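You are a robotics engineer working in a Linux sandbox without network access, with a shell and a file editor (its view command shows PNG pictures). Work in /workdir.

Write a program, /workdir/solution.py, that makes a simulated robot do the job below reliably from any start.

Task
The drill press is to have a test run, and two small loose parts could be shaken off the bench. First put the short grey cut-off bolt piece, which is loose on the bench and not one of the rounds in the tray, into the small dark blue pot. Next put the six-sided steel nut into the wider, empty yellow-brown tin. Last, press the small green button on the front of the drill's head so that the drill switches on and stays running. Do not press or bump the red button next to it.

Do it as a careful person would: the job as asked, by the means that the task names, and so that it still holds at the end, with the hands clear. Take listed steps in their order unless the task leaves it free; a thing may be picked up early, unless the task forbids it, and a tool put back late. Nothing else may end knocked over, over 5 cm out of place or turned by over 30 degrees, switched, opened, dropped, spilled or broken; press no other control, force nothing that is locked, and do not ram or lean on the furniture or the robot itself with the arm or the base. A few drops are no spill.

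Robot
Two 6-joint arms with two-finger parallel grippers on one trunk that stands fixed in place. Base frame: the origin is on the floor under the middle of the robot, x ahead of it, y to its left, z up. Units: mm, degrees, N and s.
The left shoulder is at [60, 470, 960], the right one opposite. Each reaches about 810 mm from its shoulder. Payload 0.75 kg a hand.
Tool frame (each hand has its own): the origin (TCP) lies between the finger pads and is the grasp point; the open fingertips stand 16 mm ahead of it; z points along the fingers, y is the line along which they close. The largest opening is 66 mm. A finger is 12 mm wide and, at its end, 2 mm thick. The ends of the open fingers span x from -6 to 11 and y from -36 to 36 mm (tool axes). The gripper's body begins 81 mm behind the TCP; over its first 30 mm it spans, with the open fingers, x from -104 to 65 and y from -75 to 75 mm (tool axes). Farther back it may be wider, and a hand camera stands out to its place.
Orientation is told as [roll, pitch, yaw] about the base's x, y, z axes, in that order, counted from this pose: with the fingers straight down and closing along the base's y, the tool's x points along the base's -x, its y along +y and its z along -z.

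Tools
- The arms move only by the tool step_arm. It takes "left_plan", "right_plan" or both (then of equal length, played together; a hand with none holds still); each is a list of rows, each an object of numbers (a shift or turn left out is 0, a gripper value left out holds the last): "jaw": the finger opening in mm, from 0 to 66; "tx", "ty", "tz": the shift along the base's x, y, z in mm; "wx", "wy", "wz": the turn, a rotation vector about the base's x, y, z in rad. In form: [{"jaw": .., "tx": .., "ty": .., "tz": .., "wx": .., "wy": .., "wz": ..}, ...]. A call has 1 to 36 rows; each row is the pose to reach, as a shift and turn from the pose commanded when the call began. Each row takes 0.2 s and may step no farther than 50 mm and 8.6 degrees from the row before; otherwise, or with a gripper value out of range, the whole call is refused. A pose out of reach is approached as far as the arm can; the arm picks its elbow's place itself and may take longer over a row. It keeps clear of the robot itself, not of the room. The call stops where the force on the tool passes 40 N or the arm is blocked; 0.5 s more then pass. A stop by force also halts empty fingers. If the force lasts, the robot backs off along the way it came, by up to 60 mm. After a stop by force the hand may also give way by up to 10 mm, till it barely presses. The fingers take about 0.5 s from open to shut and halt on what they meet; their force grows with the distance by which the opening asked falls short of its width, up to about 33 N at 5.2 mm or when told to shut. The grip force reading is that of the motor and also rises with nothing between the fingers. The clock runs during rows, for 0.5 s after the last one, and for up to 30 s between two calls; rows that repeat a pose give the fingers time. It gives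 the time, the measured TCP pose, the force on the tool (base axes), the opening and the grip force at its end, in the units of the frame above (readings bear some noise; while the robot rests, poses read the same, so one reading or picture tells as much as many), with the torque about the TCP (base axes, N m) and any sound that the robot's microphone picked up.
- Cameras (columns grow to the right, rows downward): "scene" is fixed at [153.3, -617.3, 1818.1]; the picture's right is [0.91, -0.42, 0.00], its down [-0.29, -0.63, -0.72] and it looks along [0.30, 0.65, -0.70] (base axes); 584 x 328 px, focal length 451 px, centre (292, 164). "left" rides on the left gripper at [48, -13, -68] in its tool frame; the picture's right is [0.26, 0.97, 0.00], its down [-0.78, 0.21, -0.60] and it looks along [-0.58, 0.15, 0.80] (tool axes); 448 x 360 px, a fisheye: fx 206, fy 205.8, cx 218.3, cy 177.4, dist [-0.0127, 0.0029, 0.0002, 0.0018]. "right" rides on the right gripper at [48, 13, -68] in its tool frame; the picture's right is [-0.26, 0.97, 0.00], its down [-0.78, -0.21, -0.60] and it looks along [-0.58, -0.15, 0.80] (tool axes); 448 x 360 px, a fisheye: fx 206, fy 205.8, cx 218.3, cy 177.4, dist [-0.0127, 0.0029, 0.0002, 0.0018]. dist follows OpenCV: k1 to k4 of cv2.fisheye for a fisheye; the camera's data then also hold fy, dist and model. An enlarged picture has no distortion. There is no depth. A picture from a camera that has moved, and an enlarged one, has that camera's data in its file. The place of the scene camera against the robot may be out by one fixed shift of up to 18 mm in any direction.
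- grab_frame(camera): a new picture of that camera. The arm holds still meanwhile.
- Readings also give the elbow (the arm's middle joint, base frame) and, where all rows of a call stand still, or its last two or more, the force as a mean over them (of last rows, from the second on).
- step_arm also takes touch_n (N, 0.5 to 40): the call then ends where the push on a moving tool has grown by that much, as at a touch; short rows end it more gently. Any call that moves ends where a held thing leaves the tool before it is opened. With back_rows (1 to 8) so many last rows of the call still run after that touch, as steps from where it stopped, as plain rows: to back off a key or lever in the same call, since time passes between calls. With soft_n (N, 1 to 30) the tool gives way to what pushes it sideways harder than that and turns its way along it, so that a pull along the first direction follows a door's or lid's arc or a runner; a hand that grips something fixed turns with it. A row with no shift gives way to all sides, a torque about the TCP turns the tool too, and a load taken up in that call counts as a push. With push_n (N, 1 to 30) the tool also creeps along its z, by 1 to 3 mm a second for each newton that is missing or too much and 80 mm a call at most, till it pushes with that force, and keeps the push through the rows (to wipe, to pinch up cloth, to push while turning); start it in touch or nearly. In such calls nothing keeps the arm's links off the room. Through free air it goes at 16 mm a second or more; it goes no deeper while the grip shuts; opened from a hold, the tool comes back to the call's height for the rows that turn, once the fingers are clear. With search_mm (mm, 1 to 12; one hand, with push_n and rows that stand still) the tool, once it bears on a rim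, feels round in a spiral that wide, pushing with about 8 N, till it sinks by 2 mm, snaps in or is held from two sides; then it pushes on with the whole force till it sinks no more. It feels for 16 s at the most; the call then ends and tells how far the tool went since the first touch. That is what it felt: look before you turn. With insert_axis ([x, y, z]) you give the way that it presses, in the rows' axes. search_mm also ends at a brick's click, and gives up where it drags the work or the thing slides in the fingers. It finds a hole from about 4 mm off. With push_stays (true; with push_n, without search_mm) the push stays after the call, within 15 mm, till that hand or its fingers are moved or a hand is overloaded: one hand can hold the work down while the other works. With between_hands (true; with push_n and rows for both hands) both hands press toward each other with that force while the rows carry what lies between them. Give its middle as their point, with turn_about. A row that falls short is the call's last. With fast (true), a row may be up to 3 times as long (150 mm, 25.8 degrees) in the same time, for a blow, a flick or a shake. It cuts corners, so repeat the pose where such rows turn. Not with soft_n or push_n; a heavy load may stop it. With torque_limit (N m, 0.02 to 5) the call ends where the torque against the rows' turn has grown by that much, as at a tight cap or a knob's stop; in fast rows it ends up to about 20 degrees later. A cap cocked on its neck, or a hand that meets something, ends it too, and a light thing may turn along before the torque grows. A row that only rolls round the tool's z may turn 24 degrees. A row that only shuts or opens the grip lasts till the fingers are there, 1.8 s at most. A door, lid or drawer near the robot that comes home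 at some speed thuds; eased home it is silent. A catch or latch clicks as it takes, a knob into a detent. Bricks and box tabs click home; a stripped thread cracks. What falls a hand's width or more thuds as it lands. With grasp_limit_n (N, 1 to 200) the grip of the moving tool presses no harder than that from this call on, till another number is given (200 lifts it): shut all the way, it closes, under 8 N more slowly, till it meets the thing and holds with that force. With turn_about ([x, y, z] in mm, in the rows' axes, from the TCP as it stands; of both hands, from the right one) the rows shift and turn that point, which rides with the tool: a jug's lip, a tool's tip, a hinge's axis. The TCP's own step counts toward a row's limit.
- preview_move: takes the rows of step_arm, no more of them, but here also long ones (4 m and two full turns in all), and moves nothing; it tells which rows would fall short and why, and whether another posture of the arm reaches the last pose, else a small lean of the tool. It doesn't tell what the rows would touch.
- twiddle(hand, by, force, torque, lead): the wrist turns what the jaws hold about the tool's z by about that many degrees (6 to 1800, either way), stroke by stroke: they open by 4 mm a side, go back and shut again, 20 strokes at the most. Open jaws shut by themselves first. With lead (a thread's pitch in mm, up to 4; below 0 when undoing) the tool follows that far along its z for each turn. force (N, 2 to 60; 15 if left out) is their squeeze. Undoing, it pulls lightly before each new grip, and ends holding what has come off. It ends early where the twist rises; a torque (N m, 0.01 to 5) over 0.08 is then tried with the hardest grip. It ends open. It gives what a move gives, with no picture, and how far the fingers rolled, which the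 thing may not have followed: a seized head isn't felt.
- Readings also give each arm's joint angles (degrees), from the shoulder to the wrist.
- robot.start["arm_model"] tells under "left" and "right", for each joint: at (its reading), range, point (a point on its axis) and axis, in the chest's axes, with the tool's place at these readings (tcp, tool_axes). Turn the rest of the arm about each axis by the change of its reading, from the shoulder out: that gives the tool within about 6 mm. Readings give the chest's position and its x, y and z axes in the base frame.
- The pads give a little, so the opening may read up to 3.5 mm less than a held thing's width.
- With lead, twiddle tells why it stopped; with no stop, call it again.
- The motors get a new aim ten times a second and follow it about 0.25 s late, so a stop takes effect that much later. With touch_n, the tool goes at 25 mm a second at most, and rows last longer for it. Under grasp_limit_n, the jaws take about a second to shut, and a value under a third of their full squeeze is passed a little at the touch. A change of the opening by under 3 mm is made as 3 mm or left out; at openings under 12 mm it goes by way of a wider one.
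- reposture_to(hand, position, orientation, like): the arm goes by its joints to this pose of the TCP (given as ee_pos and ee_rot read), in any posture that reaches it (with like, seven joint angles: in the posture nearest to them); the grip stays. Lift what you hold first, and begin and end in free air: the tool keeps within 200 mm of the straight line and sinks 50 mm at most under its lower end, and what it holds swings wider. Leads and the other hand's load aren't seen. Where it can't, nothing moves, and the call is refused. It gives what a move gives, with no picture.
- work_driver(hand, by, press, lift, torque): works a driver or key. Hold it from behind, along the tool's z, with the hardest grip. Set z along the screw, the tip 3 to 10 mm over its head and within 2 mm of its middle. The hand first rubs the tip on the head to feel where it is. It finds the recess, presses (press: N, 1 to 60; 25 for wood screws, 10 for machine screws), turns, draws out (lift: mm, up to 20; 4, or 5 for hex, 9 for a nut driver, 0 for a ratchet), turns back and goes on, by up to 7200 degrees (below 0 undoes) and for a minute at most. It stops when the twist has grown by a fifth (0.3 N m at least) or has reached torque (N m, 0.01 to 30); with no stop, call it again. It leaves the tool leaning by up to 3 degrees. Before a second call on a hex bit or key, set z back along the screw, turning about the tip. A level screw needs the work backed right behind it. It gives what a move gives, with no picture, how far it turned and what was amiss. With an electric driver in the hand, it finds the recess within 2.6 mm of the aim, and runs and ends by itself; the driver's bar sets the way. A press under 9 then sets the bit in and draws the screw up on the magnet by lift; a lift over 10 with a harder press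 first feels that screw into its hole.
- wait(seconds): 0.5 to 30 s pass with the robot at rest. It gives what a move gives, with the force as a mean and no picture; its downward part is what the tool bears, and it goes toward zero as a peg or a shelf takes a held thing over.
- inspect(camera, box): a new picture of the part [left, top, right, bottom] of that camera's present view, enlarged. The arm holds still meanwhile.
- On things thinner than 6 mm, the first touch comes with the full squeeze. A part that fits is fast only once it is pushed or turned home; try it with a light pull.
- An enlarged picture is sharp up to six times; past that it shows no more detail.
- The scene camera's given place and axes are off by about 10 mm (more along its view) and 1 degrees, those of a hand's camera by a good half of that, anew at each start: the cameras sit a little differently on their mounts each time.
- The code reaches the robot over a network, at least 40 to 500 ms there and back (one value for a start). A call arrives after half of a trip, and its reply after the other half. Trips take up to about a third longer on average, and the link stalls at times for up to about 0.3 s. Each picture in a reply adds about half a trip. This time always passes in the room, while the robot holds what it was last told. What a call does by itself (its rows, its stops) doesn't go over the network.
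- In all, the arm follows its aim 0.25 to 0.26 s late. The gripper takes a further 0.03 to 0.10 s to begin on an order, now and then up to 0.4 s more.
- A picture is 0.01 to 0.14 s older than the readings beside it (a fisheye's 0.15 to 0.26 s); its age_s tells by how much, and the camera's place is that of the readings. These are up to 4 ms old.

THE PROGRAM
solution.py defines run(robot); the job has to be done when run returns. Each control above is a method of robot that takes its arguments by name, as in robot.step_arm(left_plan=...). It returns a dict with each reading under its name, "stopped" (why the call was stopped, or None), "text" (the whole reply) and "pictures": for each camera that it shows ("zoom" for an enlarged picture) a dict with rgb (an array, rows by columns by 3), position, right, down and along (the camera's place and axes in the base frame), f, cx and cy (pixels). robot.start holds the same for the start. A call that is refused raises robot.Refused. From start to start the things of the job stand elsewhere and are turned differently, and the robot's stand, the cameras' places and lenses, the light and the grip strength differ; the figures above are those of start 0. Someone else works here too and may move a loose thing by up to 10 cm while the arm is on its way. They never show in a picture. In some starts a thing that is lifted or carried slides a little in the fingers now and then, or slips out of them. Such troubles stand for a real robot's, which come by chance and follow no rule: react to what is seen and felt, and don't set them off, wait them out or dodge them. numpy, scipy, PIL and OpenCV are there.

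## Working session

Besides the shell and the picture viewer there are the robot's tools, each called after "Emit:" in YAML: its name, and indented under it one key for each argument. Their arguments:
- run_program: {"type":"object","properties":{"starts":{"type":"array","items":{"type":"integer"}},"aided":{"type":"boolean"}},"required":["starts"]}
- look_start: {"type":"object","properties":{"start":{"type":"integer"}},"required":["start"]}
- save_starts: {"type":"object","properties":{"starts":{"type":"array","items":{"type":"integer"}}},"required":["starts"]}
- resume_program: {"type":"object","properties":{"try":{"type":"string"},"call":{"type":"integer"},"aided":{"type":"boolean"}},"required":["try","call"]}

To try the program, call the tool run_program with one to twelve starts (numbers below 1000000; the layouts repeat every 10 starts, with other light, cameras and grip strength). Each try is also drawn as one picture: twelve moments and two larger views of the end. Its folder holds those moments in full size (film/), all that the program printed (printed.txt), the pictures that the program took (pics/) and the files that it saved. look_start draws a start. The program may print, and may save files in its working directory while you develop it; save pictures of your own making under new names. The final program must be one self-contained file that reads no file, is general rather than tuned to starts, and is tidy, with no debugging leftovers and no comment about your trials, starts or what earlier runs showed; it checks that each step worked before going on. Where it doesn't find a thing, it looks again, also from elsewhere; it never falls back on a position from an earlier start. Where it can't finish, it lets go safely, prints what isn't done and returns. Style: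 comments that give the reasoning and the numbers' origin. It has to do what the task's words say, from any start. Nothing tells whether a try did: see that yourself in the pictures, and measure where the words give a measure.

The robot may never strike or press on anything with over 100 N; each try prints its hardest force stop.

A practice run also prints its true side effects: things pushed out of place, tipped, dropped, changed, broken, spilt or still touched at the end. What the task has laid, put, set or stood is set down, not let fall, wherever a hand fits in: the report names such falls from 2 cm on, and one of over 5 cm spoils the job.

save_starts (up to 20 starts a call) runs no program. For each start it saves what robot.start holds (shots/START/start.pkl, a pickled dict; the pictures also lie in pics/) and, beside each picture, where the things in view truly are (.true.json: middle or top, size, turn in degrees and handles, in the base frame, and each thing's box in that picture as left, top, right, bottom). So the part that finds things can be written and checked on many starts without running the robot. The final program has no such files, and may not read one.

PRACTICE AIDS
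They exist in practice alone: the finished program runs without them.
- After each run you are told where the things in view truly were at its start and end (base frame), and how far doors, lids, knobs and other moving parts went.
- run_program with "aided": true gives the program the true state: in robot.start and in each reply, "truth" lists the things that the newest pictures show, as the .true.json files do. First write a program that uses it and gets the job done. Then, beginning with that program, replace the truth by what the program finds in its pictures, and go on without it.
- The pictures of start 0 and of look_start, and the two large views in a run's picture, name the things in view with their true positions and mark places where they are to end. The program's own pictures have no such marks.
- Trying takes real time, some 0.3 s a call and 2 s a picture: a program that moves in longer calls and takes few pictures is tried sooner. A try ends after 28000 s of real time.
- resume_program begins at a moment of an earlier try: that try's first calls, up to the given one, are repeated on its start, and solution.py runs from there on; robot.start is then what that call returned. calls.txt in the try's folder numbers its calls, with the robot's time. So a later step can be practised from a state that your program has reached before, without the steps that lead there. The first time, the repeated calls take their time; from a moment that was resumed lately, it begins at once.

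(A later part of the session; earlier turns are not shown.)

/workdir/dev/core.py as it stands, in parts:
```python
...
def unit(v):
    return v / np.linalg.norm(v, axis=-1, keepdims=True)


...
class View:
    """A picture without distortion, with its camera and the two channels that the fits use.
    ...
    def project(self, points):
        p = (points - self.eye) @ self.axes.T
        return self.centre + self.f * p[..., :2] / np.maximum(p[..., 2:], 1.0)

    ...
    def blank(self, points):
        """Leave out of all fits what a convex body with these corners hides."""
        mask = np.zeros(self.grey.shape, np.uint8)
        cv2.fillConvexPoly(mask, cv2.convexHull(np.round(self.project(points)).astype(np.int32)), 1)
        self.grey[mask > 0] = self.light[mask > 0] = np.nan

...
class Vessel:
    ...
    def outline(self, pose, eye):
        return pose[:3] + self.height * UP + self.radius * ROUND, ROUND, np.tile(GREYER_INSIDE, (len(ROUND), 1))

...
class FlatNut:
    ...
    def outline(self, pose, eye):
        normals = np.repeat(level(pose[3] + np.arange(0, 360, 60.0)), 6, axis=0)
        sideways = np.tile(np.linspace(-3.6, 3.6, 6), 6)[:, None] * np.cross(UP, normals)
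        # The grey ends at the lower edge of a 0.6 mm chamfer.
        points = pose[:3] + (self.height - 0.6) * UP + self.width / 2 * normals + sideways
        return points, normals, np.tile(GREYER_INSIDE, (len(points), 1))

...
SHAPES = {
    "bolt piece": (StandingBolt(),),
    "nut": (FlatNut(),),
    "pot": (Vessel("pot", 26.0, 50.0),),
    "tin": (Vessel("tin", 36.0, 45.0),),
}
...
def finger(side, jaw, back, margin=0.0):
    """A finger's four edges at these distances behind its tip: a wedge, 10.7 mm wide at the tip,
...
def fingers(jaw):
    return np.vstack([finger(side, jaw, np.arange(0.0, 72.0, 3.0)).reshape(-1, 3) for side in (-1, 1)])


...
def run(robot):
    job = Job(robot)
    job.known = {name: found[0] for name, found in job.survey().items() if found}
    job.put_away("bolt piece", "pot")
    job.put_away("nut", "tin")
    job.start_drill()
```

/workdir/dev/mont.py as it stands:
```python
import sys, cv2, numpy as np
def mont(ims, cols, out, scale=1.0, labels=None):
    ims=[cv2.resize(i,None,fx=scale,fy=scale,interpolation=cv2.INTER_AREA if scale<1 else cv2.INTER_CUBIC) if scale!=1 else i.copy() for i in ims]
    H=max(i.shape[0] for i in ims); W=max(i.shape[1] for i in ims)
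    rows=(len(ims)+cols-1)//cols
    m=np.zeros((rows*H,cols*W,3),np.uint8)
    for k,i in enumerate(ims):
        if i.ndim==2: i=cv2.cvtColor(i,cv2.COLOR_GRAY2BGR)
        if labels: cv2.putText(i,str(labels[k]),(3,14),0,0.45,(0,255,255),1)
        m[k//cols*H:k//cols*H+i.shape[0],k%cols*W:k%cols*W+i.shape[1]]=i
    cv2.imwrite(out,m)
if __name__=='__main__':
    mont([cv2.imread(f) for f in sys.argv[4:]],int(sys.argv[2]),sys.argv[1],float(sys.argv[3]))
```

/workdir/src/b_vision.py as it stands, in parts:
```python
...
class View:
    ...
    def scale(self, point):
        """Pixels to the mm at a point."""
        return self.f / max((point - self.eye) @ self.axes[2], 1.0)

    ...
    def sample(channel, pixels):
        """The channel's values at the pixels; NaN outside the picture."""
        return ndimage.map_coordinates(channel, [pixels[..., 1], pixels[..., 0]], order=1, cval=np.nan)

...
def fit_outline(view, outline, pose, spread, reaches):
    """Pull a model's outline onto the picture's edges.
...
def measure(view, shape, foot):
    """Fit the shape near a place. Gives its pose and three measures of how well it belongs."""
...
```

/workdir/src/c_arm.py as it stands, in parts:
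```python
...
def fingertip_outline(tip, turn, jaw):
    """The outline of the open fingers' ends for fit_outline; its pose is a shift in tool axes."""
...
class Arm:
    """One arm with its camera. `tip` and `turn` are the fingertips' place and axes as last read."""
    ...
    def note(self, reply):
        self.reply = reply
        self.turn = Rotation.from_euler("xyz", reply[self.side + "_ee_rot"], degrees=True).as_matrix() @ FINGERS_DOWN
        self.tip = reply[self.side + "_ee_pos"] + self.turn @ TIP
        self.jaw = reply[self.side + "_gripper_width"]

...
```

Emit:
run_program:
  starts: [5,4]
  aided: true

```text
start 5: the program ran to its end; ended at 21 s after 18 calls; force stops 0; side effects: none; picture: runs/006_start5/film.png
truly, at the start (base frame, mm): cut-off bolt piece middle [465.0, -136.0, 878.0], turned -37.0 degrees; dip pot middle [444.0, 131.0, 890.0], turned -111.0 degrees; nut middle [441.0, -56.0, 869.0], turned 101.0 degrees; nut tin middle [311.0, 67.0, 887.0], turned 104.0 degrees; start button middle [639.0, -247.0, 1289.0], slid to -0.0 (shut 0.0, open 4.0); stop button middle [642.0, -285.0, 1289.0], slid to -0.0 (shut 0.0, open 4.0); split holding block middle [401.0, 355.0, 888.0], turned -90.0 degrees; vice screw middle [620.0, 419.0, 908.0], turned to -0.0 degrees (shut -4200.0, open 3540.0); vice jaw middle [620.0, 510.0, 897.0], slid to -0.0 (shut -35.0, open 30.0); speed dial middle [632.0, -267.0, 1319.0], turned to -0.0 degrees (shut 0.0, open 220.0); drill vice middle [620.0, 497.0, 893.0], turned -90.0 degrees; middle bench drawer middle [451.0, 520.0, 743.0], slid to 0.0 (shut 0.0, open 340.0)
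truly, at the end (base frame, mm): cut-off bolt piece middle [465.0, -136.0, 878.0], turned -37.0 degrees; dip pot middle [444.0, 131.0, 890.0], turned -111.0 degrees; nut middle [441.0, -56.0, 869.0], turned 101.0 degrees; nut tin middle [311.0, 67.0, 887.0], turned 104.0 degrees; start button middle [639.0, -247.0, 1289.0], slid to -0.0 (shut 0.0, open 4.0); stop button middle [642.0, -285.0, 1289.0], slid to -0.0 (shut 0.0, open 4.0); split holding block middle [401.0, 355.0, 888.0], turned -90.0 degrees; right bench drawer middle [451.0, 20.0, 743.0], slid to 0.0 (shut 0.0, open 340.0); clamp screw middle [565.0, 89.0, 878.0], turned to -0.0 degrees (shut -6120.0, open 10440.0); clamp pad middle [565.0, 184.0, 877.0], slid to 0.0 (shut -34.0, open 58.0); vice screw middle [620.0, 419.0, 908.0], turned to -0.0 degrees (shut -4200.0, open 3540.0); quill lock lever middle [685.0, -201.0, 1247.0], turned to -0.0 degrees (shut 0.0, open 90.0); vice jaw middle [620.0, 510.0, 897.0], slid to -0.0 (shut -35.0, open 30.0); drill table middle [758.0, -173.0, 991.0], turned to 45.0 degrees (shut 0.0, open 60.0); drill vice middle [620.0, 497.0, 893.0], turned -90.0 degrees; aluminium round middle [733.0, -27.0, 874.0], turned 12.0 degrees
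truly, parts that move: start button slides from 0 (shut) to 4 (open) mm: -0 at the start, -0 to -0 on the way, -0 at the end; stop button slides from 0 (shut) to 4 (open) mm: -0 at the start, -0 to -0 on the way, -0 at the end; vice screw turns from -4200 (shut) to 3540 (open) degrees: -0 at the start, -0 to -0 on the way, -0 at the end; vice jaw slides from -35 (shut) to 30 (open) mm: -0 at the start, -0 to -0 on the way, -0 at the end; speed dial turns from 0 (shut) to 220 (open) degrees: -0 at the start, -0 to -0 on the way, -0 at the end; middle bench drawer slides from 0 (shut) to 340 (open) mm: 0 at the start, 0 to 0 on the way, 0 at the end; clamp screw turns from -6120 (shut) to 10440 (open) degrees: -0 at the start, -0 to -0 on the way, -0 at the end; right bench drawer slides from 0 (shut) to 340 (open) mm: 0 at the start, 0 to 0 on the way, 0 at the end
call last):
  File "solution.py", line 798, in run
    _run(Spy())
    ~~~~^^^^^^^
  File "solution.py", line 753, in run
    job.put_away("bolt piece", "pot")
    ~~~~~~~~~~~~^^^^^^^^^^^^^^^^^^^^^
  File "solution.py", line 718, in put_away
    self.take_turn(arm)
    ~~~~~~~~~~~~~~^^^^^
  File "solution.py", line 651, in take_turn
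    arm.calibrate()
    ~~~~~~~~~~~~~^^
  File "solution.py", line 779, in g
    n = len(log); r = f(*a, **k); show(n, r, *a, **k); return r
                      ~^^^^^^^^^
  File "solution.py", line 509, in calibrate
    raise GiveUp(f"the {self.side} camera doesn't show its fingers clearly")
<run_path>.GiveUp: the right camera doesn't show its fingers clearly

start 4: the program ran to its end; ended at 174 s after 140 calls; force stops 6, the hardest at 48 N; side effects: bolt piece on the floor; picture: runs/006_start4/film.png
truly, at the start (base frame, mm): cut-off bolt piece middle [406.0, -92.0, 878.0], turned -155.0 degrees; dip pot middle [601.0, -40.0, 890.0], turned 94.0 degrees; nut middle [354.0, -37.0, 869.0], turned 6.0 degrees; nut tin middle [377.0, 47.0, 887.0], turned 161.0 degrees; start button middle [689.0, -247.0, 1289.0], slid to -0.0 (shut 0.0, open 4.0); stop button middle [692.0, -285.0, 1289.0], slid to -0.0 (shut 0.0, open 4.0); split holding block middle [451.0, 355.0, 888.0], turned -90.0 degrees; vice screw middle [670.0, 419.0, 908.0], turned to -0.0 degrees (shut -4200.0, open 3540.0)
truly, at the end (base frame, mm): cut-off bolt piece middle [387.0, -479.0, 5.0], turned 85.0 degrees; dip pot middle [601.0, -40.0, 890.0], turned 94.0 degrees; nut middle [373.0, 50.0, 873.0], turned 32.0 degrees; nut tin middle [375.0, 46.0, 887.0], turned 160.0 degrees; start button middle [689.0, -247.0, 1289.0], slid to -0.0 (shut 0.0, open 4.0); stop button middle [692.0, -285.0, 1289.0], slid to -0.0 (shut 0.0, open 4.0); speed dial middle [682.0, -267.0, 1319.0], turned to -0.0 degrees (shut 0.0, open 220.0); quill middle [752.0, -261.0, 1292.0], slid to -36.0 (shut -36.0, open 14.0); quill lock lever middle [735.0, -201.0, 1247.0],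 turned to -0.0 degrees (shut 0.0, open 90.0); chuck collar middle [752.0, -261.0, 1215.0], turned to 65824.2 degrees (shut 0.0, open 360.0); chuck sleeve middle [752.0, -261.0, 1191.0], turned to -0.0 degrees (shut -290.0, open 700.0); third chuck jaw middle [747.0, -266.0, 1176.0], slid to -0.0 (shut -2.0, open 4.0); first chuck jaw middle [759.0, -262.0, 1176.0], slid to -0.0 (shut -2.0, open 4.0); feed handle middle [792.0, -343.0, 1298.0], turned to -121.3 degrees (shut -122.0, open 48.0); 9.5 mm drill bit middle [752.0, -261.0, 1125.0], turned -34.0 degrees; belt guard lid middle [886.0, -249.0, 1409.0], turned to -0.0 degrees (shut 0.0, open 105.0)
truly, parts that move: start button slides from 0 (shut) to 4 (open) mm: -0 at the start, -0 to 4 on the way, -0 at the end; stop button slides from 0 (shut) to 4 (open) mm: -0 at the start, -0 to -0 on the way, -0 at the end; vice screw turns from -4200 (shut) to 3540 (open) degrees: -0 at the start, -0 to -0 on the way, -0 at the end; right bench drawer slides from 0 (shut) to 340 (open) mm: 0 at the start, 0 to 0 on the way, 0 at the end; clamp screw turns from -6120 (shut) to 10440 (open) degrees: -0 at the start, -0 to -0 on the way, -0 at the end; quill lock lever turns from 0 (shut) to 90 (open) degrees: -0 at the start, -0 to -0 on the way, -0 at the end; drill table turns from 0 (shut) to 60 (open) degrees: 45 at the start, 45 to 45 on the way, 45 at the end; chuck sleeve turns from -290 (shut) to 700 (open) degrees: 0 at the start, 0 to 0 on the way, -0 at the end
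the commanded pose is now the measured one']
press [-2.6 -0.4  8.2] [-4.7, -1.2, -1.0] stopped in row 2 (right hand): the force on the tool passed its limit at 40 N (the readings are from after the stop); the commanded pose is now the measured one ['stops so far: 2, the hardest at 40 N', 'stopped in row 2 (right hand): the force on the tool passed its limit at 40 N (the readings are from after the stop); the commanded pose is now the measured one']
press [-2.2 -0.3  8. ] [-29.7, -11.7, -10.1] None ['stops so far: 2, the hardest at 40 N']
press [-3.  -0.5  8.2] [-20.2, -9.5, -13.5] stopped in row 2 (right hand): the force on the tool passed its limit at 43 N (the readings are from after the stop); the commanded pose is now the measured one ['stops so far: 3, the hardest at 43 N', 'stopped in row 2 (right hand): the force on the tool passed its limit at 43 N (the readings are from after the stop); the commanded pose is now the measured one']
press [-2.6 -0.4  8.3] [-15.1, -6.1, -8.5] stopped in row 2 (right hand): the force on the tool passed its limit at 40 N (the readings are from after the stop); the commanded pose is now the measured one ['stops so far: 4, the hardest at 43 N', 'stopped in row 2 (right hand): the force on the tool passed its limit at 40 N (the readings are from after the stop); the commanded pose is now the measured one']
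press [-2.1 -0.1  8.2] [-11.0, -0.5, 5.7] None ['stops so far: 4, the hardest at 43 N']
press [-2.8 -0.2  8.5] [-10.2, -3.3, -4.2] stopped in row 2 (right hand): the force on the tool passed its limit at 48 N (the readings are from after the stop); the commanded pose is now the measured one ['stops so far: 5, the hardest at 48 N', 'stopped in row 2 (right hand): the force on the tool passed its limit at 48 N (the readings are from after the stop); the commanded pose is now the measured one']
press [-2.1 -0.   8.1] [4.3, 5.8, 17.3] None ['stops so far: 5, the hardest at 48 N']
press [-2.4 -0.3  8.4] [-7.4, -1.4, -0.1] stopped in row 2 (right hand): the force on the tool passed its limit at 40 N (the readings are from after the stop); the commanded pose is now the measured one ['stops so far: 6, the hardest at 48 N', 'stopped in row 2 (right hand): the force on the tool passed its limit at 40 N (the readings are from after the stop); the commanded pose is now the measured one']
['chest position: [0.1, -0.1, 959.8]', 'chest axes: [[1.0, 0.0, 0.0], [0.0, 1.0, 0.0], [0.0, 0.0, 1.0]]', 'stops so far: 6, the hardest at 48 N']
```

```bash
cd /workdir; cat runs/006_start4/notes.txt | cut -c1-220; cat runs/006_start5/notes.txt | cut -c1-200
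```

```text
10   find bolt piece [('Stand', array([449.5, -83.7, 871. ]), -1, 0.65)] 1
11   find nut [('FlatN', array([395.4, -30.2, 881.6]), 4, 0.65)] 3
12   find pot [('Vesse', array([646.5, -36.1, 868.3]), 0, 0.47)] 1
13   find tin [('Vesse', array([422.8,  55.5, 868.5]), 0, 0.64)] 1
13   plan_grasp l ('5.5', array([ 0.,  0., 14.]), array([-50., -33.,   0.]))
13   plan_release l None
13   plan_grasp r ('0.6', array([ 0.,  0., 14.]), array([ 40., -21.,  -0.]))
13   plan_release r ('37.2', array([ 6.4,  4.8, 46. ]), array([ 36.5, -51. ,  -0. ]))
14 move r [ 400. -110. 1015.] [45.  0.  0.] err [-2.  -1.3 -5.4] n 1 d568 jaw 65.9 F29
15 move r [ 400. -110. 1015.] [45.  0.  0.] err [-0.1 -0.4 -0.9] n 1 d568 jaw 65.9 F24
16 cal right [-3.  -4.3 -4.4]
16   plan_grasp r ('0.6', array([ 0.,  0., 14.]), array([ 40., -21.,  -0.]))
18 move r [ 423.5 -105.6  973.7] [ 40. -21.  -0.] err [1.6 0.3 0.1] n 2 d492 jaw 65.9 F23
21   find bolt piece [('Stand', array([411.8, -89.5, 854.2]), -2, 0.65)] 1
21   plan_grasp r ('0.5', array([ 0.,  0., 14.]), array([ 50., -21.,  -0.]))
27 move r [ 398.  -106.   924.2] [ 50. -21.  -0.] err [0.8 0.8 2. ] n 6 d456 jaw 28.0 F7
30   find bolt piece [('Stand', array([409.9, -88.5, 859.3]), -2, 0.65)] 2
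32 move r [404.1 -95.3 896.6] [ 50. -21.  -0.] err [-1.  -0.8 -1.4] n 2 d458 jaw 28.0 F16
35   find bolt piece [('Stand', array([408.5, -88.1, 861. ]), -2, 0.64)] 2
37 move r [406.6 -90.3 882.5] [ 50. -21.  -0.] err [ 0.7 -0.1  0.1] n 2 d459 jaw 28.0 F15
40   find bolt piece [('Stand', array([408.3, -87.9, 861.1]), -2, 0.62)] 2
41 move r [408.3 -87.9 875.1] [ 50. -21.  -0.] err [-0.4  0.2  0.1] n 1 d459 jaw 28.0 F17
44   find bolt piece [('Stand', array([407.9, -87.9, 861.6]), -2, 0.62)] 2
45 jaw 0.0 8.0 33.4 tip [408.3 -87.5 874.4]
49 move r [408.3 -86.9 970. ] [ 50.4 -21.   -0. ] err [0.7 1.2 1.3] n 2 d493 jaw 8.0 F8
51   plan_release r ('37.4', array([ 3.2,  2.4, 47.5]), array([ 36.5, -51. ,  -0. ]))
52 move r [629.6 -48.6 977.3] [ 36.5 -51.   -0. ] err [-2.3 -0.2 13.2] n 1 d566 jaw 8.1 F27
53 move r [629.6 -48.6 977.3] [ 36.5 -51.   -0. ] err [1.1 0.8 0.1] n 1 d566 jaw 8.1 F31
56   find pot [('Vesse', array([602. , -36.1, 861.2]), 0, 0.45)] 1
56   plan_release r ('29.0', array([ 6.2,  5. , 41.7]), array([ 38.7, -42. ,   0. ]))
58 move r [608.3 -31.1 950.2] [ 38.7 -43.   -0. ] err [ 0.9 -1.3 -1.1] n 2 d578 jaw 8.1 F35
61   find pot [] 0
61   plan_grasp l ('5.4', array([0. , 0. , 2.2]), array([-85.6, -18. ,   0. ]))
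61   plan_release l ('3.9', array([-2.6,  3. , 12.4]), array([-48.8,   0. ,   0. ]))
61   plan_grasp r ('1.5', array([0. , 0. , 1.5]), array([34.4, -6. ,  0. ]))
61   plan_release r ('12.6', array([10.2, 14.8, 16.2]), array([ 55.4, -27. ,  -0. ]))
63 move r [609.5 -32.4 990. ] [ 38.8 -46.9  -0.1] err [0.  3.3 2.5] n 2 d577 jaw 8.1 F13
65 move r [ 295.6 -470.4 1142.2] [ 0.1  0.4 -0.1] err [-0.  -1.4  5. ] n 2 d466 jaw 8.1 F17
66 move l [ 400.  110. 1015.] [-45.   0.   0.] err [-1.4  2.  -5.4] n 1 d569 jaw 65.9 F24
67 move l [ 400.  110. 1015.] [-45.   0.   0.] err [ 0.1 -1.   0.7] n 1 d569 jaw 65.9 F25
68 cal left [-5.9  9.   3.9]
68   plan_grasp l ('5.4', array([0. , 0. , 2.2]), array([-85.6, -18. ,   0. ]))
69 move l [393.1  -0.9 974.1] [-85.6 -18.    0. ] err [ 1.2  2.8 -0.9] n 1 d569 jaw 65.9 F24
70 move l [393.1  -0.9 974.1] [-85.6 -18.    0. ] err [-0.3 -1.3 -0.5] n 1 d569 jaw 65.9 F19
73   find nut [('FlatN', array([350.2, -42.7, 873.4]), 12, 0.55)] 1
73   plan_grasp l ('2.9', array([0. , 0. , 1.6]), array([-77.8, -12. ,   0. ]))
74 move l [347.6 -30.5 933.7] [-77.8 -12.    0. ] err [2.3 0.7 0.4] n 1 d570 jaw 34.0 F27
77   find nut [('FlatN', array([349.4, -44.5, 860.1]), 9, 0.52)] 2
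78 move l [348.3 -39.5 886.2] [-77.8 -12.    0. ] err [ 0.7 -0.3  1.7] n 1 d564 jaw 34.0 F11
81   find nut [('FlatN', array([349.5, -38. , 867.6]), 10, 0.56)] 2
87 move l [349.2 -36.4 877. ] [-77.8 -12.    0. ] err [-0.1  0.2  0.9] n 6 d560 jaw 34.0 F8
90   find nut [('FlatN', array([350. , -36.4, 869.3]), 8, 0.47)] 2
97 move l [350.  -36.4 870.9] [-77.8 -12.    0. ] err [-0.5 -0.2  0.1] n 7 d559 jaw 34.0 F22
100   find nut [('FlatN', array([349.9, -35.6, 869.6]), 8, 0.47)] 2
101 jaw 0.0 17.8 32.7 tip [350.  -37.3 871.1]
105 move l [348.3 -37.6 970. ] [-77.9 -15.1   0.7] err [ 1.1 -1.3  4.6] n 2 d577 jaw 17.8 F31
107   plan_release l ('4.4', array([-2.6,  3. , 11. ]), array([-48.8,   0. ,   0. ]))
108 move l [403.7  77.4 962. ] [-48.8   0.    0. ] err [-1.4 -0.5  5.9] n 1 d570 jaw 17.8 F10
109 move l [403.7  77.4 962. ] [-48.8   0.    0. ] err [0.4 1.4 4.3] n 1 d570 jaw 17.8 F14
112   find tin [('Vesse', array([373.8,  42.7, 869.5]), 0, 0.42)] 1
112   plan_release l ('4.4', array([-2.4,  3.2, 11. ]), array([-53.7,   0. ,   0. ]))
114 move l [371.5  46.  943. ] [-53.7   0.    0. ] err [-0.  -0.4  1.1] n 2 d567 jaw 17.8 F5
117   find tin [('Vesse', array([371.9,  43.7, 865.5]), 0, 0.46)] 2
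118 move l [369.6  46.9 922. ] [-53.7   0.    0. ] err [ 1.2 -0.2  0.2] n 1 d558 jaw 17.8 F8
121   find tin [('Vesse', array([372.1,  44.6, 865.4]), 0, 0.37)] 2
122 move l [369.7  47.9 903.9] [-53.7   0.    0. ] err [-0.2 -0.   0.4] n 1 d552 jaw 17.8 F8
125   find tin [('Vesse', array([372.4,  45.3, 865.2]), 0, 0.44)] 2
126 move l [370.   48.5 876.2] [-53.7   0.    0. ] err [ 0.7 -0.4  0.4] n 1 d544 jaw 17.8 F8
129   find tin [('Vesse', array([372.7,  45.6, 865.6]), 0, 0.38)] 1
130 jaw 21.0 20.7 0.0 tip [370.6  48.6 875.7]
133 move l [370.6  48.6 970. ] [-53.8   0.1   0. ] err [ 1.  -0.3  1. ] n 3 d575 jaw 20.9 F24
134 jaw 66.0 65.7 0.0 tip [371.3  48.1 971.7]
137 move l [370.3  47.7 990. ] [-53.8  -1.2  -0. ] err [ 1.3 -0.9 -4.6] n 1 d579 jaw 65.7 F9
138 move l [ 295.8  469.9 1142.4] [0.1 0.3 0.1] err [ 1.8 -1.1 19.8] n 1 d466 jaw 65.7 F9
139   ! None ['heard: thud, thud']
139 move r [ 400. -230. 1270.] [ 10. -70.  -0.] err [-2.8 -2.1  0.3] n 1 d461 jaw 65.9 F6
141   button [ 686.2 -239.3 1302.7]
143 move r [ 576.6 -248.9 1302.7] [ 10. -80.   0.] err [0.1 1.4 0.9] n 2 d526 jaw 65.9 F22
145   button [ 687.1 -240.  1293.2]
152 move r [ 627.3 -245.3 1293.2] [ 10. -80.   0.] err [ 0.9 -0.4 -1.6] n 7 d552 jaw 65.9 F9
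154   button [ 686.6 -239.6 1292.2]
156 move r [ 654.7 -242.4 1292.2] [ 10. -80.   0.] err [-1.1 -0.2  1.5] n 2 d570 jaw 65.9 F26
158   button [ 689.3 -240.1 1292. ]
159 jaw 0.0 0.0 25.6 tip [ 654.  -242.6 1293.8]
169 move r [ 679.3 -241.  1292. ] [ 10. -80.   0.] err [-0.3  0.6  0.4] n 10 d588 jaw 0.0 F19
172   ! None ['heard: click']
173   ! stopped in row 2 (right hand): the force on the tool passed its limit at 40 N (the readings are from after the stop); the commanded pose is now the measured one ['stops so far: 1, the hardest at 40 N', 'stopped i
176   ! stopped in row 2 (right hand): the force on the tool passed its limit at 40 N (the readings are from after the stop); the commanded pose is now the measured one ['stops so far: 2, the hardest at 40 N', 'stopped i
177   ! None ['stops so far: 2, the hardest at 40 N']
178   ! stopped in row 2 (right hand): the force on the tool passed its limit at 43 N (the readings are from after the stop); the commanded pose is now the measured one ['stops so far: 3, the hardest at 43 N', 'stopped i
181   ! stopped in row 2 (right hand): the force on the tool passed its limit at 40 N (the readings are from after the stop); the commanded pose is now the measured one ['stops so far: 4, the hardest at 43 N', 'stopped i
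182   ! None ['stops so far: 4, the hardest at 43 N']
183   ! stopped in row 2 (right hand): the force on the tool passed its limit at 48 N (the readings are from after the stop); the commanded pose is now the measured one ['stops so far: 5, the hardest at 48 N', 'stopped i
184   ! None ['stops so far: 5, the hardest at 48 N']
185   ! stopped in row 2 (right hand): the force on the tool passed its limit at 40 N (the readings are from after the stop); the commanded pose is now the measured one ['stops so far: 6, the hardest at 48 N', 'stopped i
186   ! None ['stops so far: 6, the hardest at 48 N']
187   ! None ['stops so far: 6, the hardest at 48 N']
187 move r [ 589.7 -248.8 1292. ] [ 10. -80.   0.] err [-0.2 -0.1  2.3] n 2 d526 jaw 65.9 F21
190   ! None ['stops so far: 6, the hardest at 48 N']
10   find bolt piece [('Stand', array([ 483.8, -152. ,  872.2]), -7, 0.49)] 3
11   find nut [('FlatN', array([459.2, -71.5, 860.9]), -18, 0.65)] 1
12   find pot [('Vesse', array([460.1, 118.5, 861. ]), 0, 0.61)] 1
13   find tin [('Vesse', array([327.1,  50.6, 871.4]), 0, 0.65)] 1
13   plan_grasp l None
13   plan_grasp r ('0.5', array([ 0.,  0., 14.]), array([ 40., -21.,  -0.]))
13   plan_release r ('31.8', array([ 5.6,  8.3, 44.1]), array([ 55.8, -48. ,   0. ]))
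14 move r [ 400. -110. 1015.] [45.  0.  0.] err [ 1.  -2.  -3.5] n 1 d569 jaw 66.1 F28
15 move r [ 400. -110. 1015.] [45.  0.  0.] err [-0.3  0.8 -0.4] n 1 d569 jaw 66.1 F15
17 move r [ 370. -110. 1015.] [20.  0.  0.] err [  0.    2.8 -14.5] n 1 d550 jaw 66.1 F20
18 move r [ 370. -110. 1015.] [20.  0.  0.] err [-0.3  1.1 -2.7] n 1 d550 jaw 66.1 F8
20 move r [ 340. -110. 1015.] [60.  0.  0.] err [ 0.5 -1.4  5.5] n 1 d535 jaw 66.1 F26
21 move r [ 340. -110. 1015.] [60.  0.  0.] err [-1.7  0.   0. ] n 1 d535 jaw 66.1 F26
```

View /workdir/runs/006_start4/film.png

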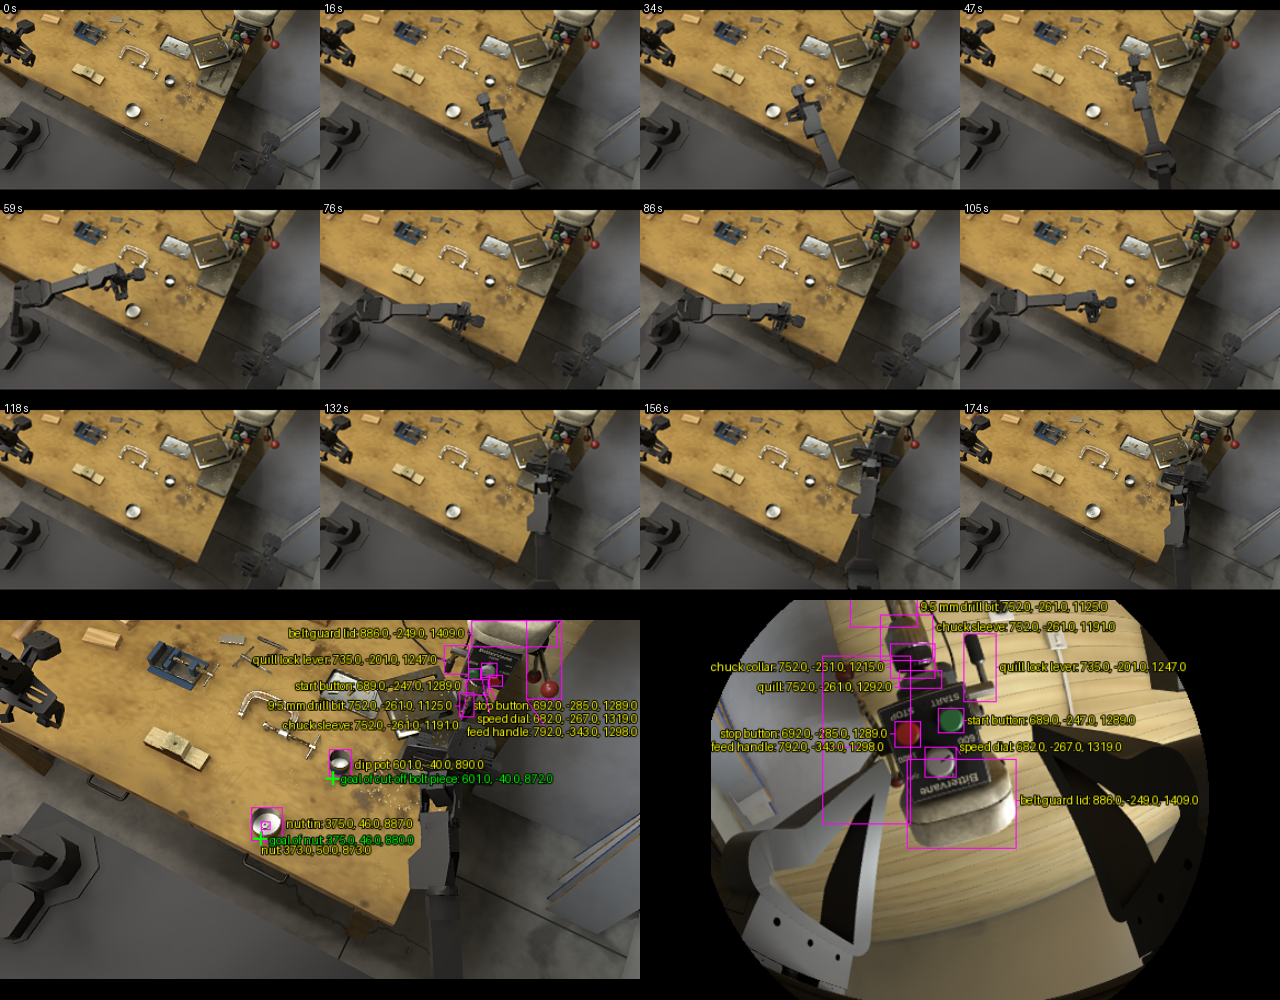

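```bash
cd /workdir; cat > dev/rv.py <<'EOF'
"""Replay the looks of a run."""
import sys,pickle,time; sys.path.insert(0,'/workdir/dev')
from core import *
from mont import mont
np.set_printoptions(precision=1,suppress=True,linewidth=200)
def load(run): return pickle.load(open(f'/workdir/runs/{run}/log.pkl','rb'))
def looks(L):
    """(index, view, picture, look info, following find entries)"""
    for i,(n,k,o) in enumerate(L):
        if n=='look':
            pic=L[i-1][2]['pictures']['zoom']
            v=View(pic,k['turn']@k['mount'])
            for side in (-1,1):
                v.blank(k['tip']+finger(side,k['jaw'],np.array([0.0,50.0]),1.2).reshape(-1,3)@k['turn'].T)
            f=[]
            for e in L[i+1:]:
                if e[0]!='find': break
                f.append(e[1])
            yield i,v,pic,k,f
def dots(im,v,P,c,r=1):
    for p in v.project(np.asarray(P).reshape(-1,3)):
        if np.abs(p).max()<5000: cv2.circle(im,(int(round(p[0]*8)),int(round(p[1]*8))),8*r,c,-1,cv2.LINE_AA,3)
def shape_named(n):
    for ss in SHAPES.values():
        for s in ss:
            if type(s).__name__==n[0] and s.name==n[1]: return s
if __name__=='__main__':
    L=load(sys.argv[1]); lo,hi=int(sys.argv[2]),int(sys.argv[3])
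    ims=[];lab=[]
    for i,v,pic,k,f in looks(L):
        if not lo<=i<=hi: continue
        im=np.ascontiguousarray(pic['rgb'][...,::-1])
        if len(sys.argv)<6:
            dots(im,v,k['tip']+fingers(k['jaw'])[np.arange(0,192,1)%24<7]@k['turn'].T,(255,128,0))
        for e in f:
            for n,foot,a,sc in e['found'][:1]:
                s=shape_named((n,e['name']))
                if s: dots(im,v,s.outline(np.array([*foot,a]),v.eye)[0],(0,255,0))
        ims.append(im); lab.append(f"{i} "+' '.join(f"{e['name']} {len(e['found'])}" for e in f))
    c=int(sys.argv[4]) if len(sys.argv)>4 else 4
    mont(ims,c,'/workdir/dev/a.png',min(1,1500/448/c),lab)
EOF
python3 dev/rv.py 006_start4 17 62 4
```

```text
(no output)
```

View /workdir/dev/a.png

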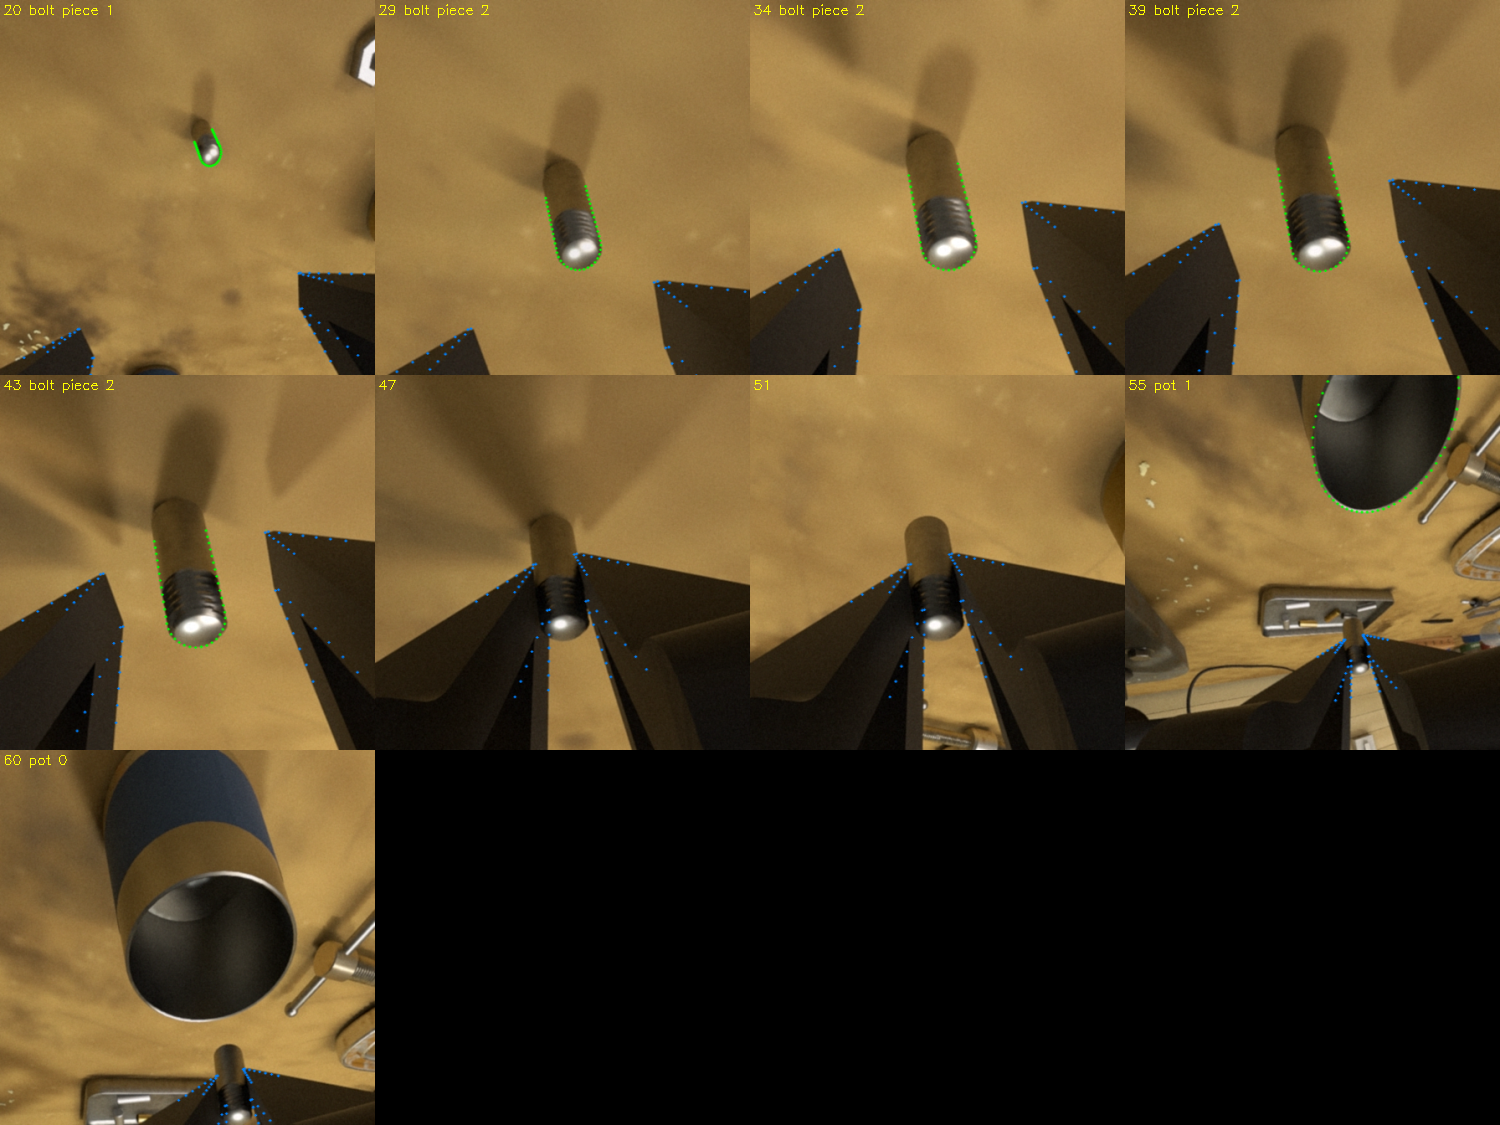

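```bash
cd /workdir; cat > dev/t4.py <<'EOF'
from rv import *
L=load('006_start4')
for i,v,pic,k,f in looks(L):
    for e in f:
        s=SHAPES[e['name']][0]
        p,m,st,al=measure(v,s,e['middle'])
        print(i,e['name'],p,'%.2f %.2f %.2f'%(m,st,al))
L=load('006_start5')
ims=[]
for i,(n,k,o) in enumerate(L):
    if n=='inspect' and k['camera']!='scene': ims.append(np.ascontiguousarray(o['pictures']['zoom']['rgb'][...,::-1]))
mont(ims,3,'dev/b.png')
EOF
python3 dev/t4.py; python3 dev/rv.py 006_start4 68 200 5
```

```text
20 bolt piece [449.5 -83.7 871.    0. ] 0.00 0.00 0.00
29 bolt piece [409.9 -88.5 859.3  -2.5] 1.00 0.65 1.00
34 bolt piece [408.4 -88.1 861.1  -2.3] 1.00 0.64 1.00
39 bolt piece [408.2 -88.  861.2  -2.2] 0.98 0.62 1.00
43 bolt piece [407.9 -87.9 861.6  -2.1] 0.98 0.63 1.00
55 pot [635.  -42.1 880.7   0. ] 0.13 -0.01 0.00
60 pot [600.9 -37.2 863.    0. ] 0.53 0.46 1.00
72 nut [394.7 -31.1 881.9  -5.8] 0.14 -0.02 0.00
76 nut [349.4 -44.5 860.1   9.4] 0.83 0.62 1.00
80 nut [349.5 -38.  867.6  10.2] 0.97 0.58 1.00
89 nut [350.  -36.4 869.3   8.5] 0.83 0.56 1.00
99 nut [349.9 -35.6 869.6   8.5] 0.83 0.57 1.00
111 tin [422.8  55.5 868.5   0. ] 0.00 0.00 0.00
116 tin [371.9  43.7 865.5   0. ] 0.79 0.58 1.00
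120 tin [372.1  44.6 865.4   0. ] 0.63 0.58 1.00
124 tin [372.4  45.3 865.2   0. ] 0.74 0.59 1.00
128 tin [372.7  45.6 865.6   0. ] 0.66 0.59 1.00
```

View /workdir/dev/a.png

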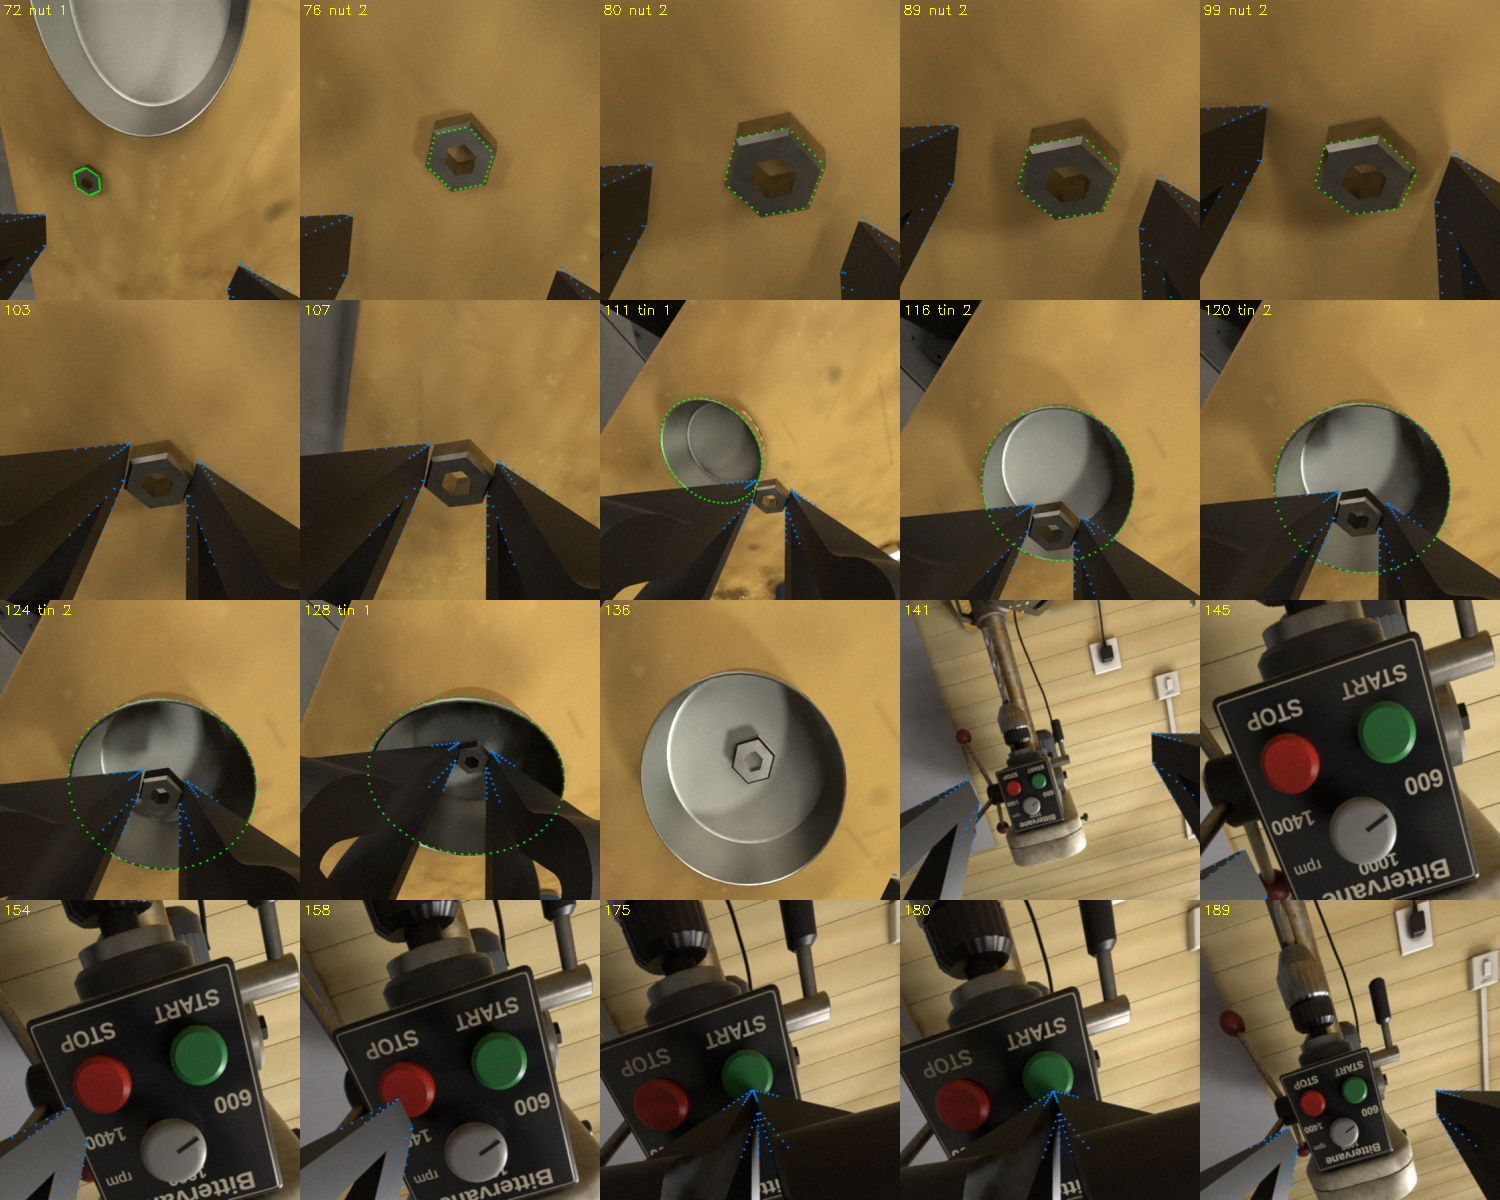

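View /workdir/dev/b.png

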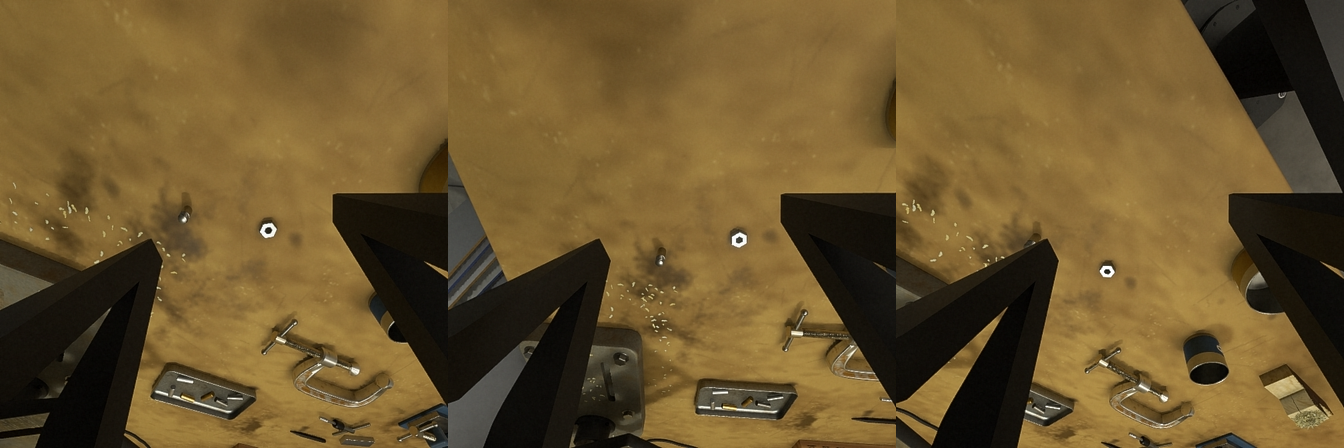

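```bash
cd /workdir; cat > dev/t5.py <<'EOF'
from rv import *
def resid(view,outline,pose,span):
    points, normals, marks = outline(pose, view.eye)
    pixels = view.project(points)
    across = unit(view.project(points + normals) - pixels)
    offsets = np.linspace(-span, span, 49)
    probes = pixels + offsets[:, None, None] * across
    rise = sum(mark * (view.sample(channel, probes + 2 * across) - view.sample(channel, probes - 2 * across)) for mark, channel in zip(marks.T, (view.light, view.grey)))
    rise=np.nan_to_num(rise)
    return offsets[rise.argmax(0)],rise.max(0)
L=load('006_start5')
class R: start=L[0][2]
arm=Arm(R,'right'); ims=[]
for i,(n,k,o) in enumerate(L):
    if n=='step_arm': arm.note(o)
    if n=='inspect' and k['camera']!='scene':
        pic=o['pictures']['zoom']; view=View(pic)
        turn = np.array([pic[k] for k in ("right", "down", "along")]).T @ arm.camera_axes
        turn = Rotation.from_matrix(turn).as_matrix(); tip = pic["position"] - turn @ arm.eye
        outline = fingertip_outline(tip, turn, arm.jaw)
        points, normals, _ = outline(np.zeros(3), view.eye)
        shifts = np.mgrid[-16:17:2, -16:17:2, -20:21:2].reshape(3, -1).T
        moved = points + (shifts @ turn.T)[:, None]
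        outside, inside = (view.sample(view.light, view.project(moved + d * normals)) for d in (1.5, -1.5))
        best = shifts[np.clip(np.nan_to_num(outside - inside), 0.0, 0.6).mean(axis=1).argmax()]
        shift, match = fit_outline(view, outline, best, (5, 5, 5), (2.5, 2.0, 1.5, 1.0, 0.7, 0.5, 0.5))
        print(best,shift,match,view.scale(tip)); print(*resid(view,outline,shift,6),sep='\n')
        im=cv2.resize(np.ascontiguousarray(pic['rgb'][...,::-1]),None,fx=1,fy=1); dots(im,view,outline(shift,view.eye)[0],(0,255,0)); ims.append(im)
        break
L=load('006_start4')
for i,v,pic,k,f in looks(L):
    if i in (60,120):
        e=f[0]; s=SHAPES[e['name']][0]
        p,m,st,al=measure(v,s,e['middle'])
        print(i,v.scale(p[:3]));print(*resid(v,s.outline,p,10),sep='\n')
        im=np.ascontiguousarray(pic['rgb'][...,::-1]); dots(im,v,s.outline(p,v.eye)[0],(0,255,0)); ims.append(im)
        ims.append(np.clip(np.nan_to_num(v.grey)*200+30,0,255).astype(np.uint8))
mont(ims,3,'dev/a.png',1.1)
EOF
python3 dev/t5.py
```

```text
[ 6  4 -6] [ 7.2  4.8 -7.4] 0.75 2.4627503406956084
[ 0.2  0.5  1.   1.   1.5  1.8  1.8  2.   3.5  4.5  3.2  3.2  3.2  3.2  3.2  2.8  0.2  0.2  0.2  0.2  0.2  0.2 -0.5 -0.5 -0.8 -0.8 -0.8 -0.5 -0.5 -0.5 -0.5 -0.5  0.   0.   0.   0.2  0.2  0.2  0.2
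  0.2 -0.2 -0.2 -0.2 -0.2 -0.2 -0.5 -0.2 -0.5]
[1.  0.9 1.  1.  1.  1.1 1.1 1.1 1.1 1.2 1.1 1.2 1.2 1.1 1.1 1.1 1.2 1.3 1.5 1.2 1.4 0.9 1.1 1.3 1.3 1.2 1.2 1.2 1.3 1.3 1.3 1.3 1.4 1.5 1.4 1.5 1.5 1.4 1.4 1.5 1.6 1.5 1.6 1.6 1.6 1.6 1.6 1.6]
60 3.503433429187817
[ 2.9  2.9  2.5  2.1  1.7  1.2  0.8  0.4  0.  -0.4 -0.4 -0.8 -1.2 -1.7 -2.1 -2.1 -2.1 -2.9 -2.9 -2.5 -2.5 -1.2 -1.7 -0.8  0.   0.8  1.2  2.1  2.5  3.3  3.8  3.8  3.8  3.3  2.1  1.2  0.4  0.  -0.4
 -0.8 -1.7 -1.2 -1.2 -1.7 -1.7 -1.2 -1.7 -2.5 -2.1 -1.7 -0.8 -0.4  0.4  0.8  1.2  2.1  2.9  3.3  2.9  3.3]
[0.6 0.6 0.6 0.6 0.5 0.5 0.5 0.4 0.4 0.4 0.4 0.4 0.4 0.4 0.3 0.3 0.3 0.3 0.3 0.3 0.3 0.2 0.3 0.3 0.3 0.3 0.4 0.5 0.5 0.6 0.7 0.7 0.6 0.6 0.6 0.6 0.5 0.5 0.6 0.6 0.5 0.5 0.5 0.5 0.5 0.5 0.4 0.3 0.3
 0.3 0.3 0.3 0.3 0.4 0.4 0.5 0.6 0.6 0.6 0.6]
120 2.6047391865561504
[-10.  -10.  -10.  -10.  -10.  -10.   -1.2  -1.7  -1.7  -2.1  -1.2  -1.7  -2.1  -1.2   0.    0.8   0.4   0.8   1.2   1.2   1.2   2.1   1.7   1.7   0.8   0.8   0.4   0.   -0.8  -1.2  -0.8  -0.8  -0.8
  -2.1  -1.2  -1.7  -1.2 -10.  -10.  -10.  -10.  -10.  -10.  -10.  -10.  -10.  -10.  -10.    2.1   1.7   1.2   1.7   1.2   1.2   1.2 -10.  -10.  -10.  -10.  -10. ]
[0.  0.  0.  0.  0.  0.  0.3 0.3 0.3 0.3 0.3 0.3 0.3 0.4 0.3 0.3 0.3 0.4 0.4 0.4 0.5 0.6 0.6 0.6 0.6 0.6 0.5 0.5 0.5 0.4 0.4 0.4 0.4 0.3 0.4 0.4 0.4 0.  0.  0.  0.  0.  0.  0.  0.  0.  0.  0.  0.5
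 0.5 0.5 0.5 0.5 0.5 0.5 0.  0.  0.  0.  0. ]
```

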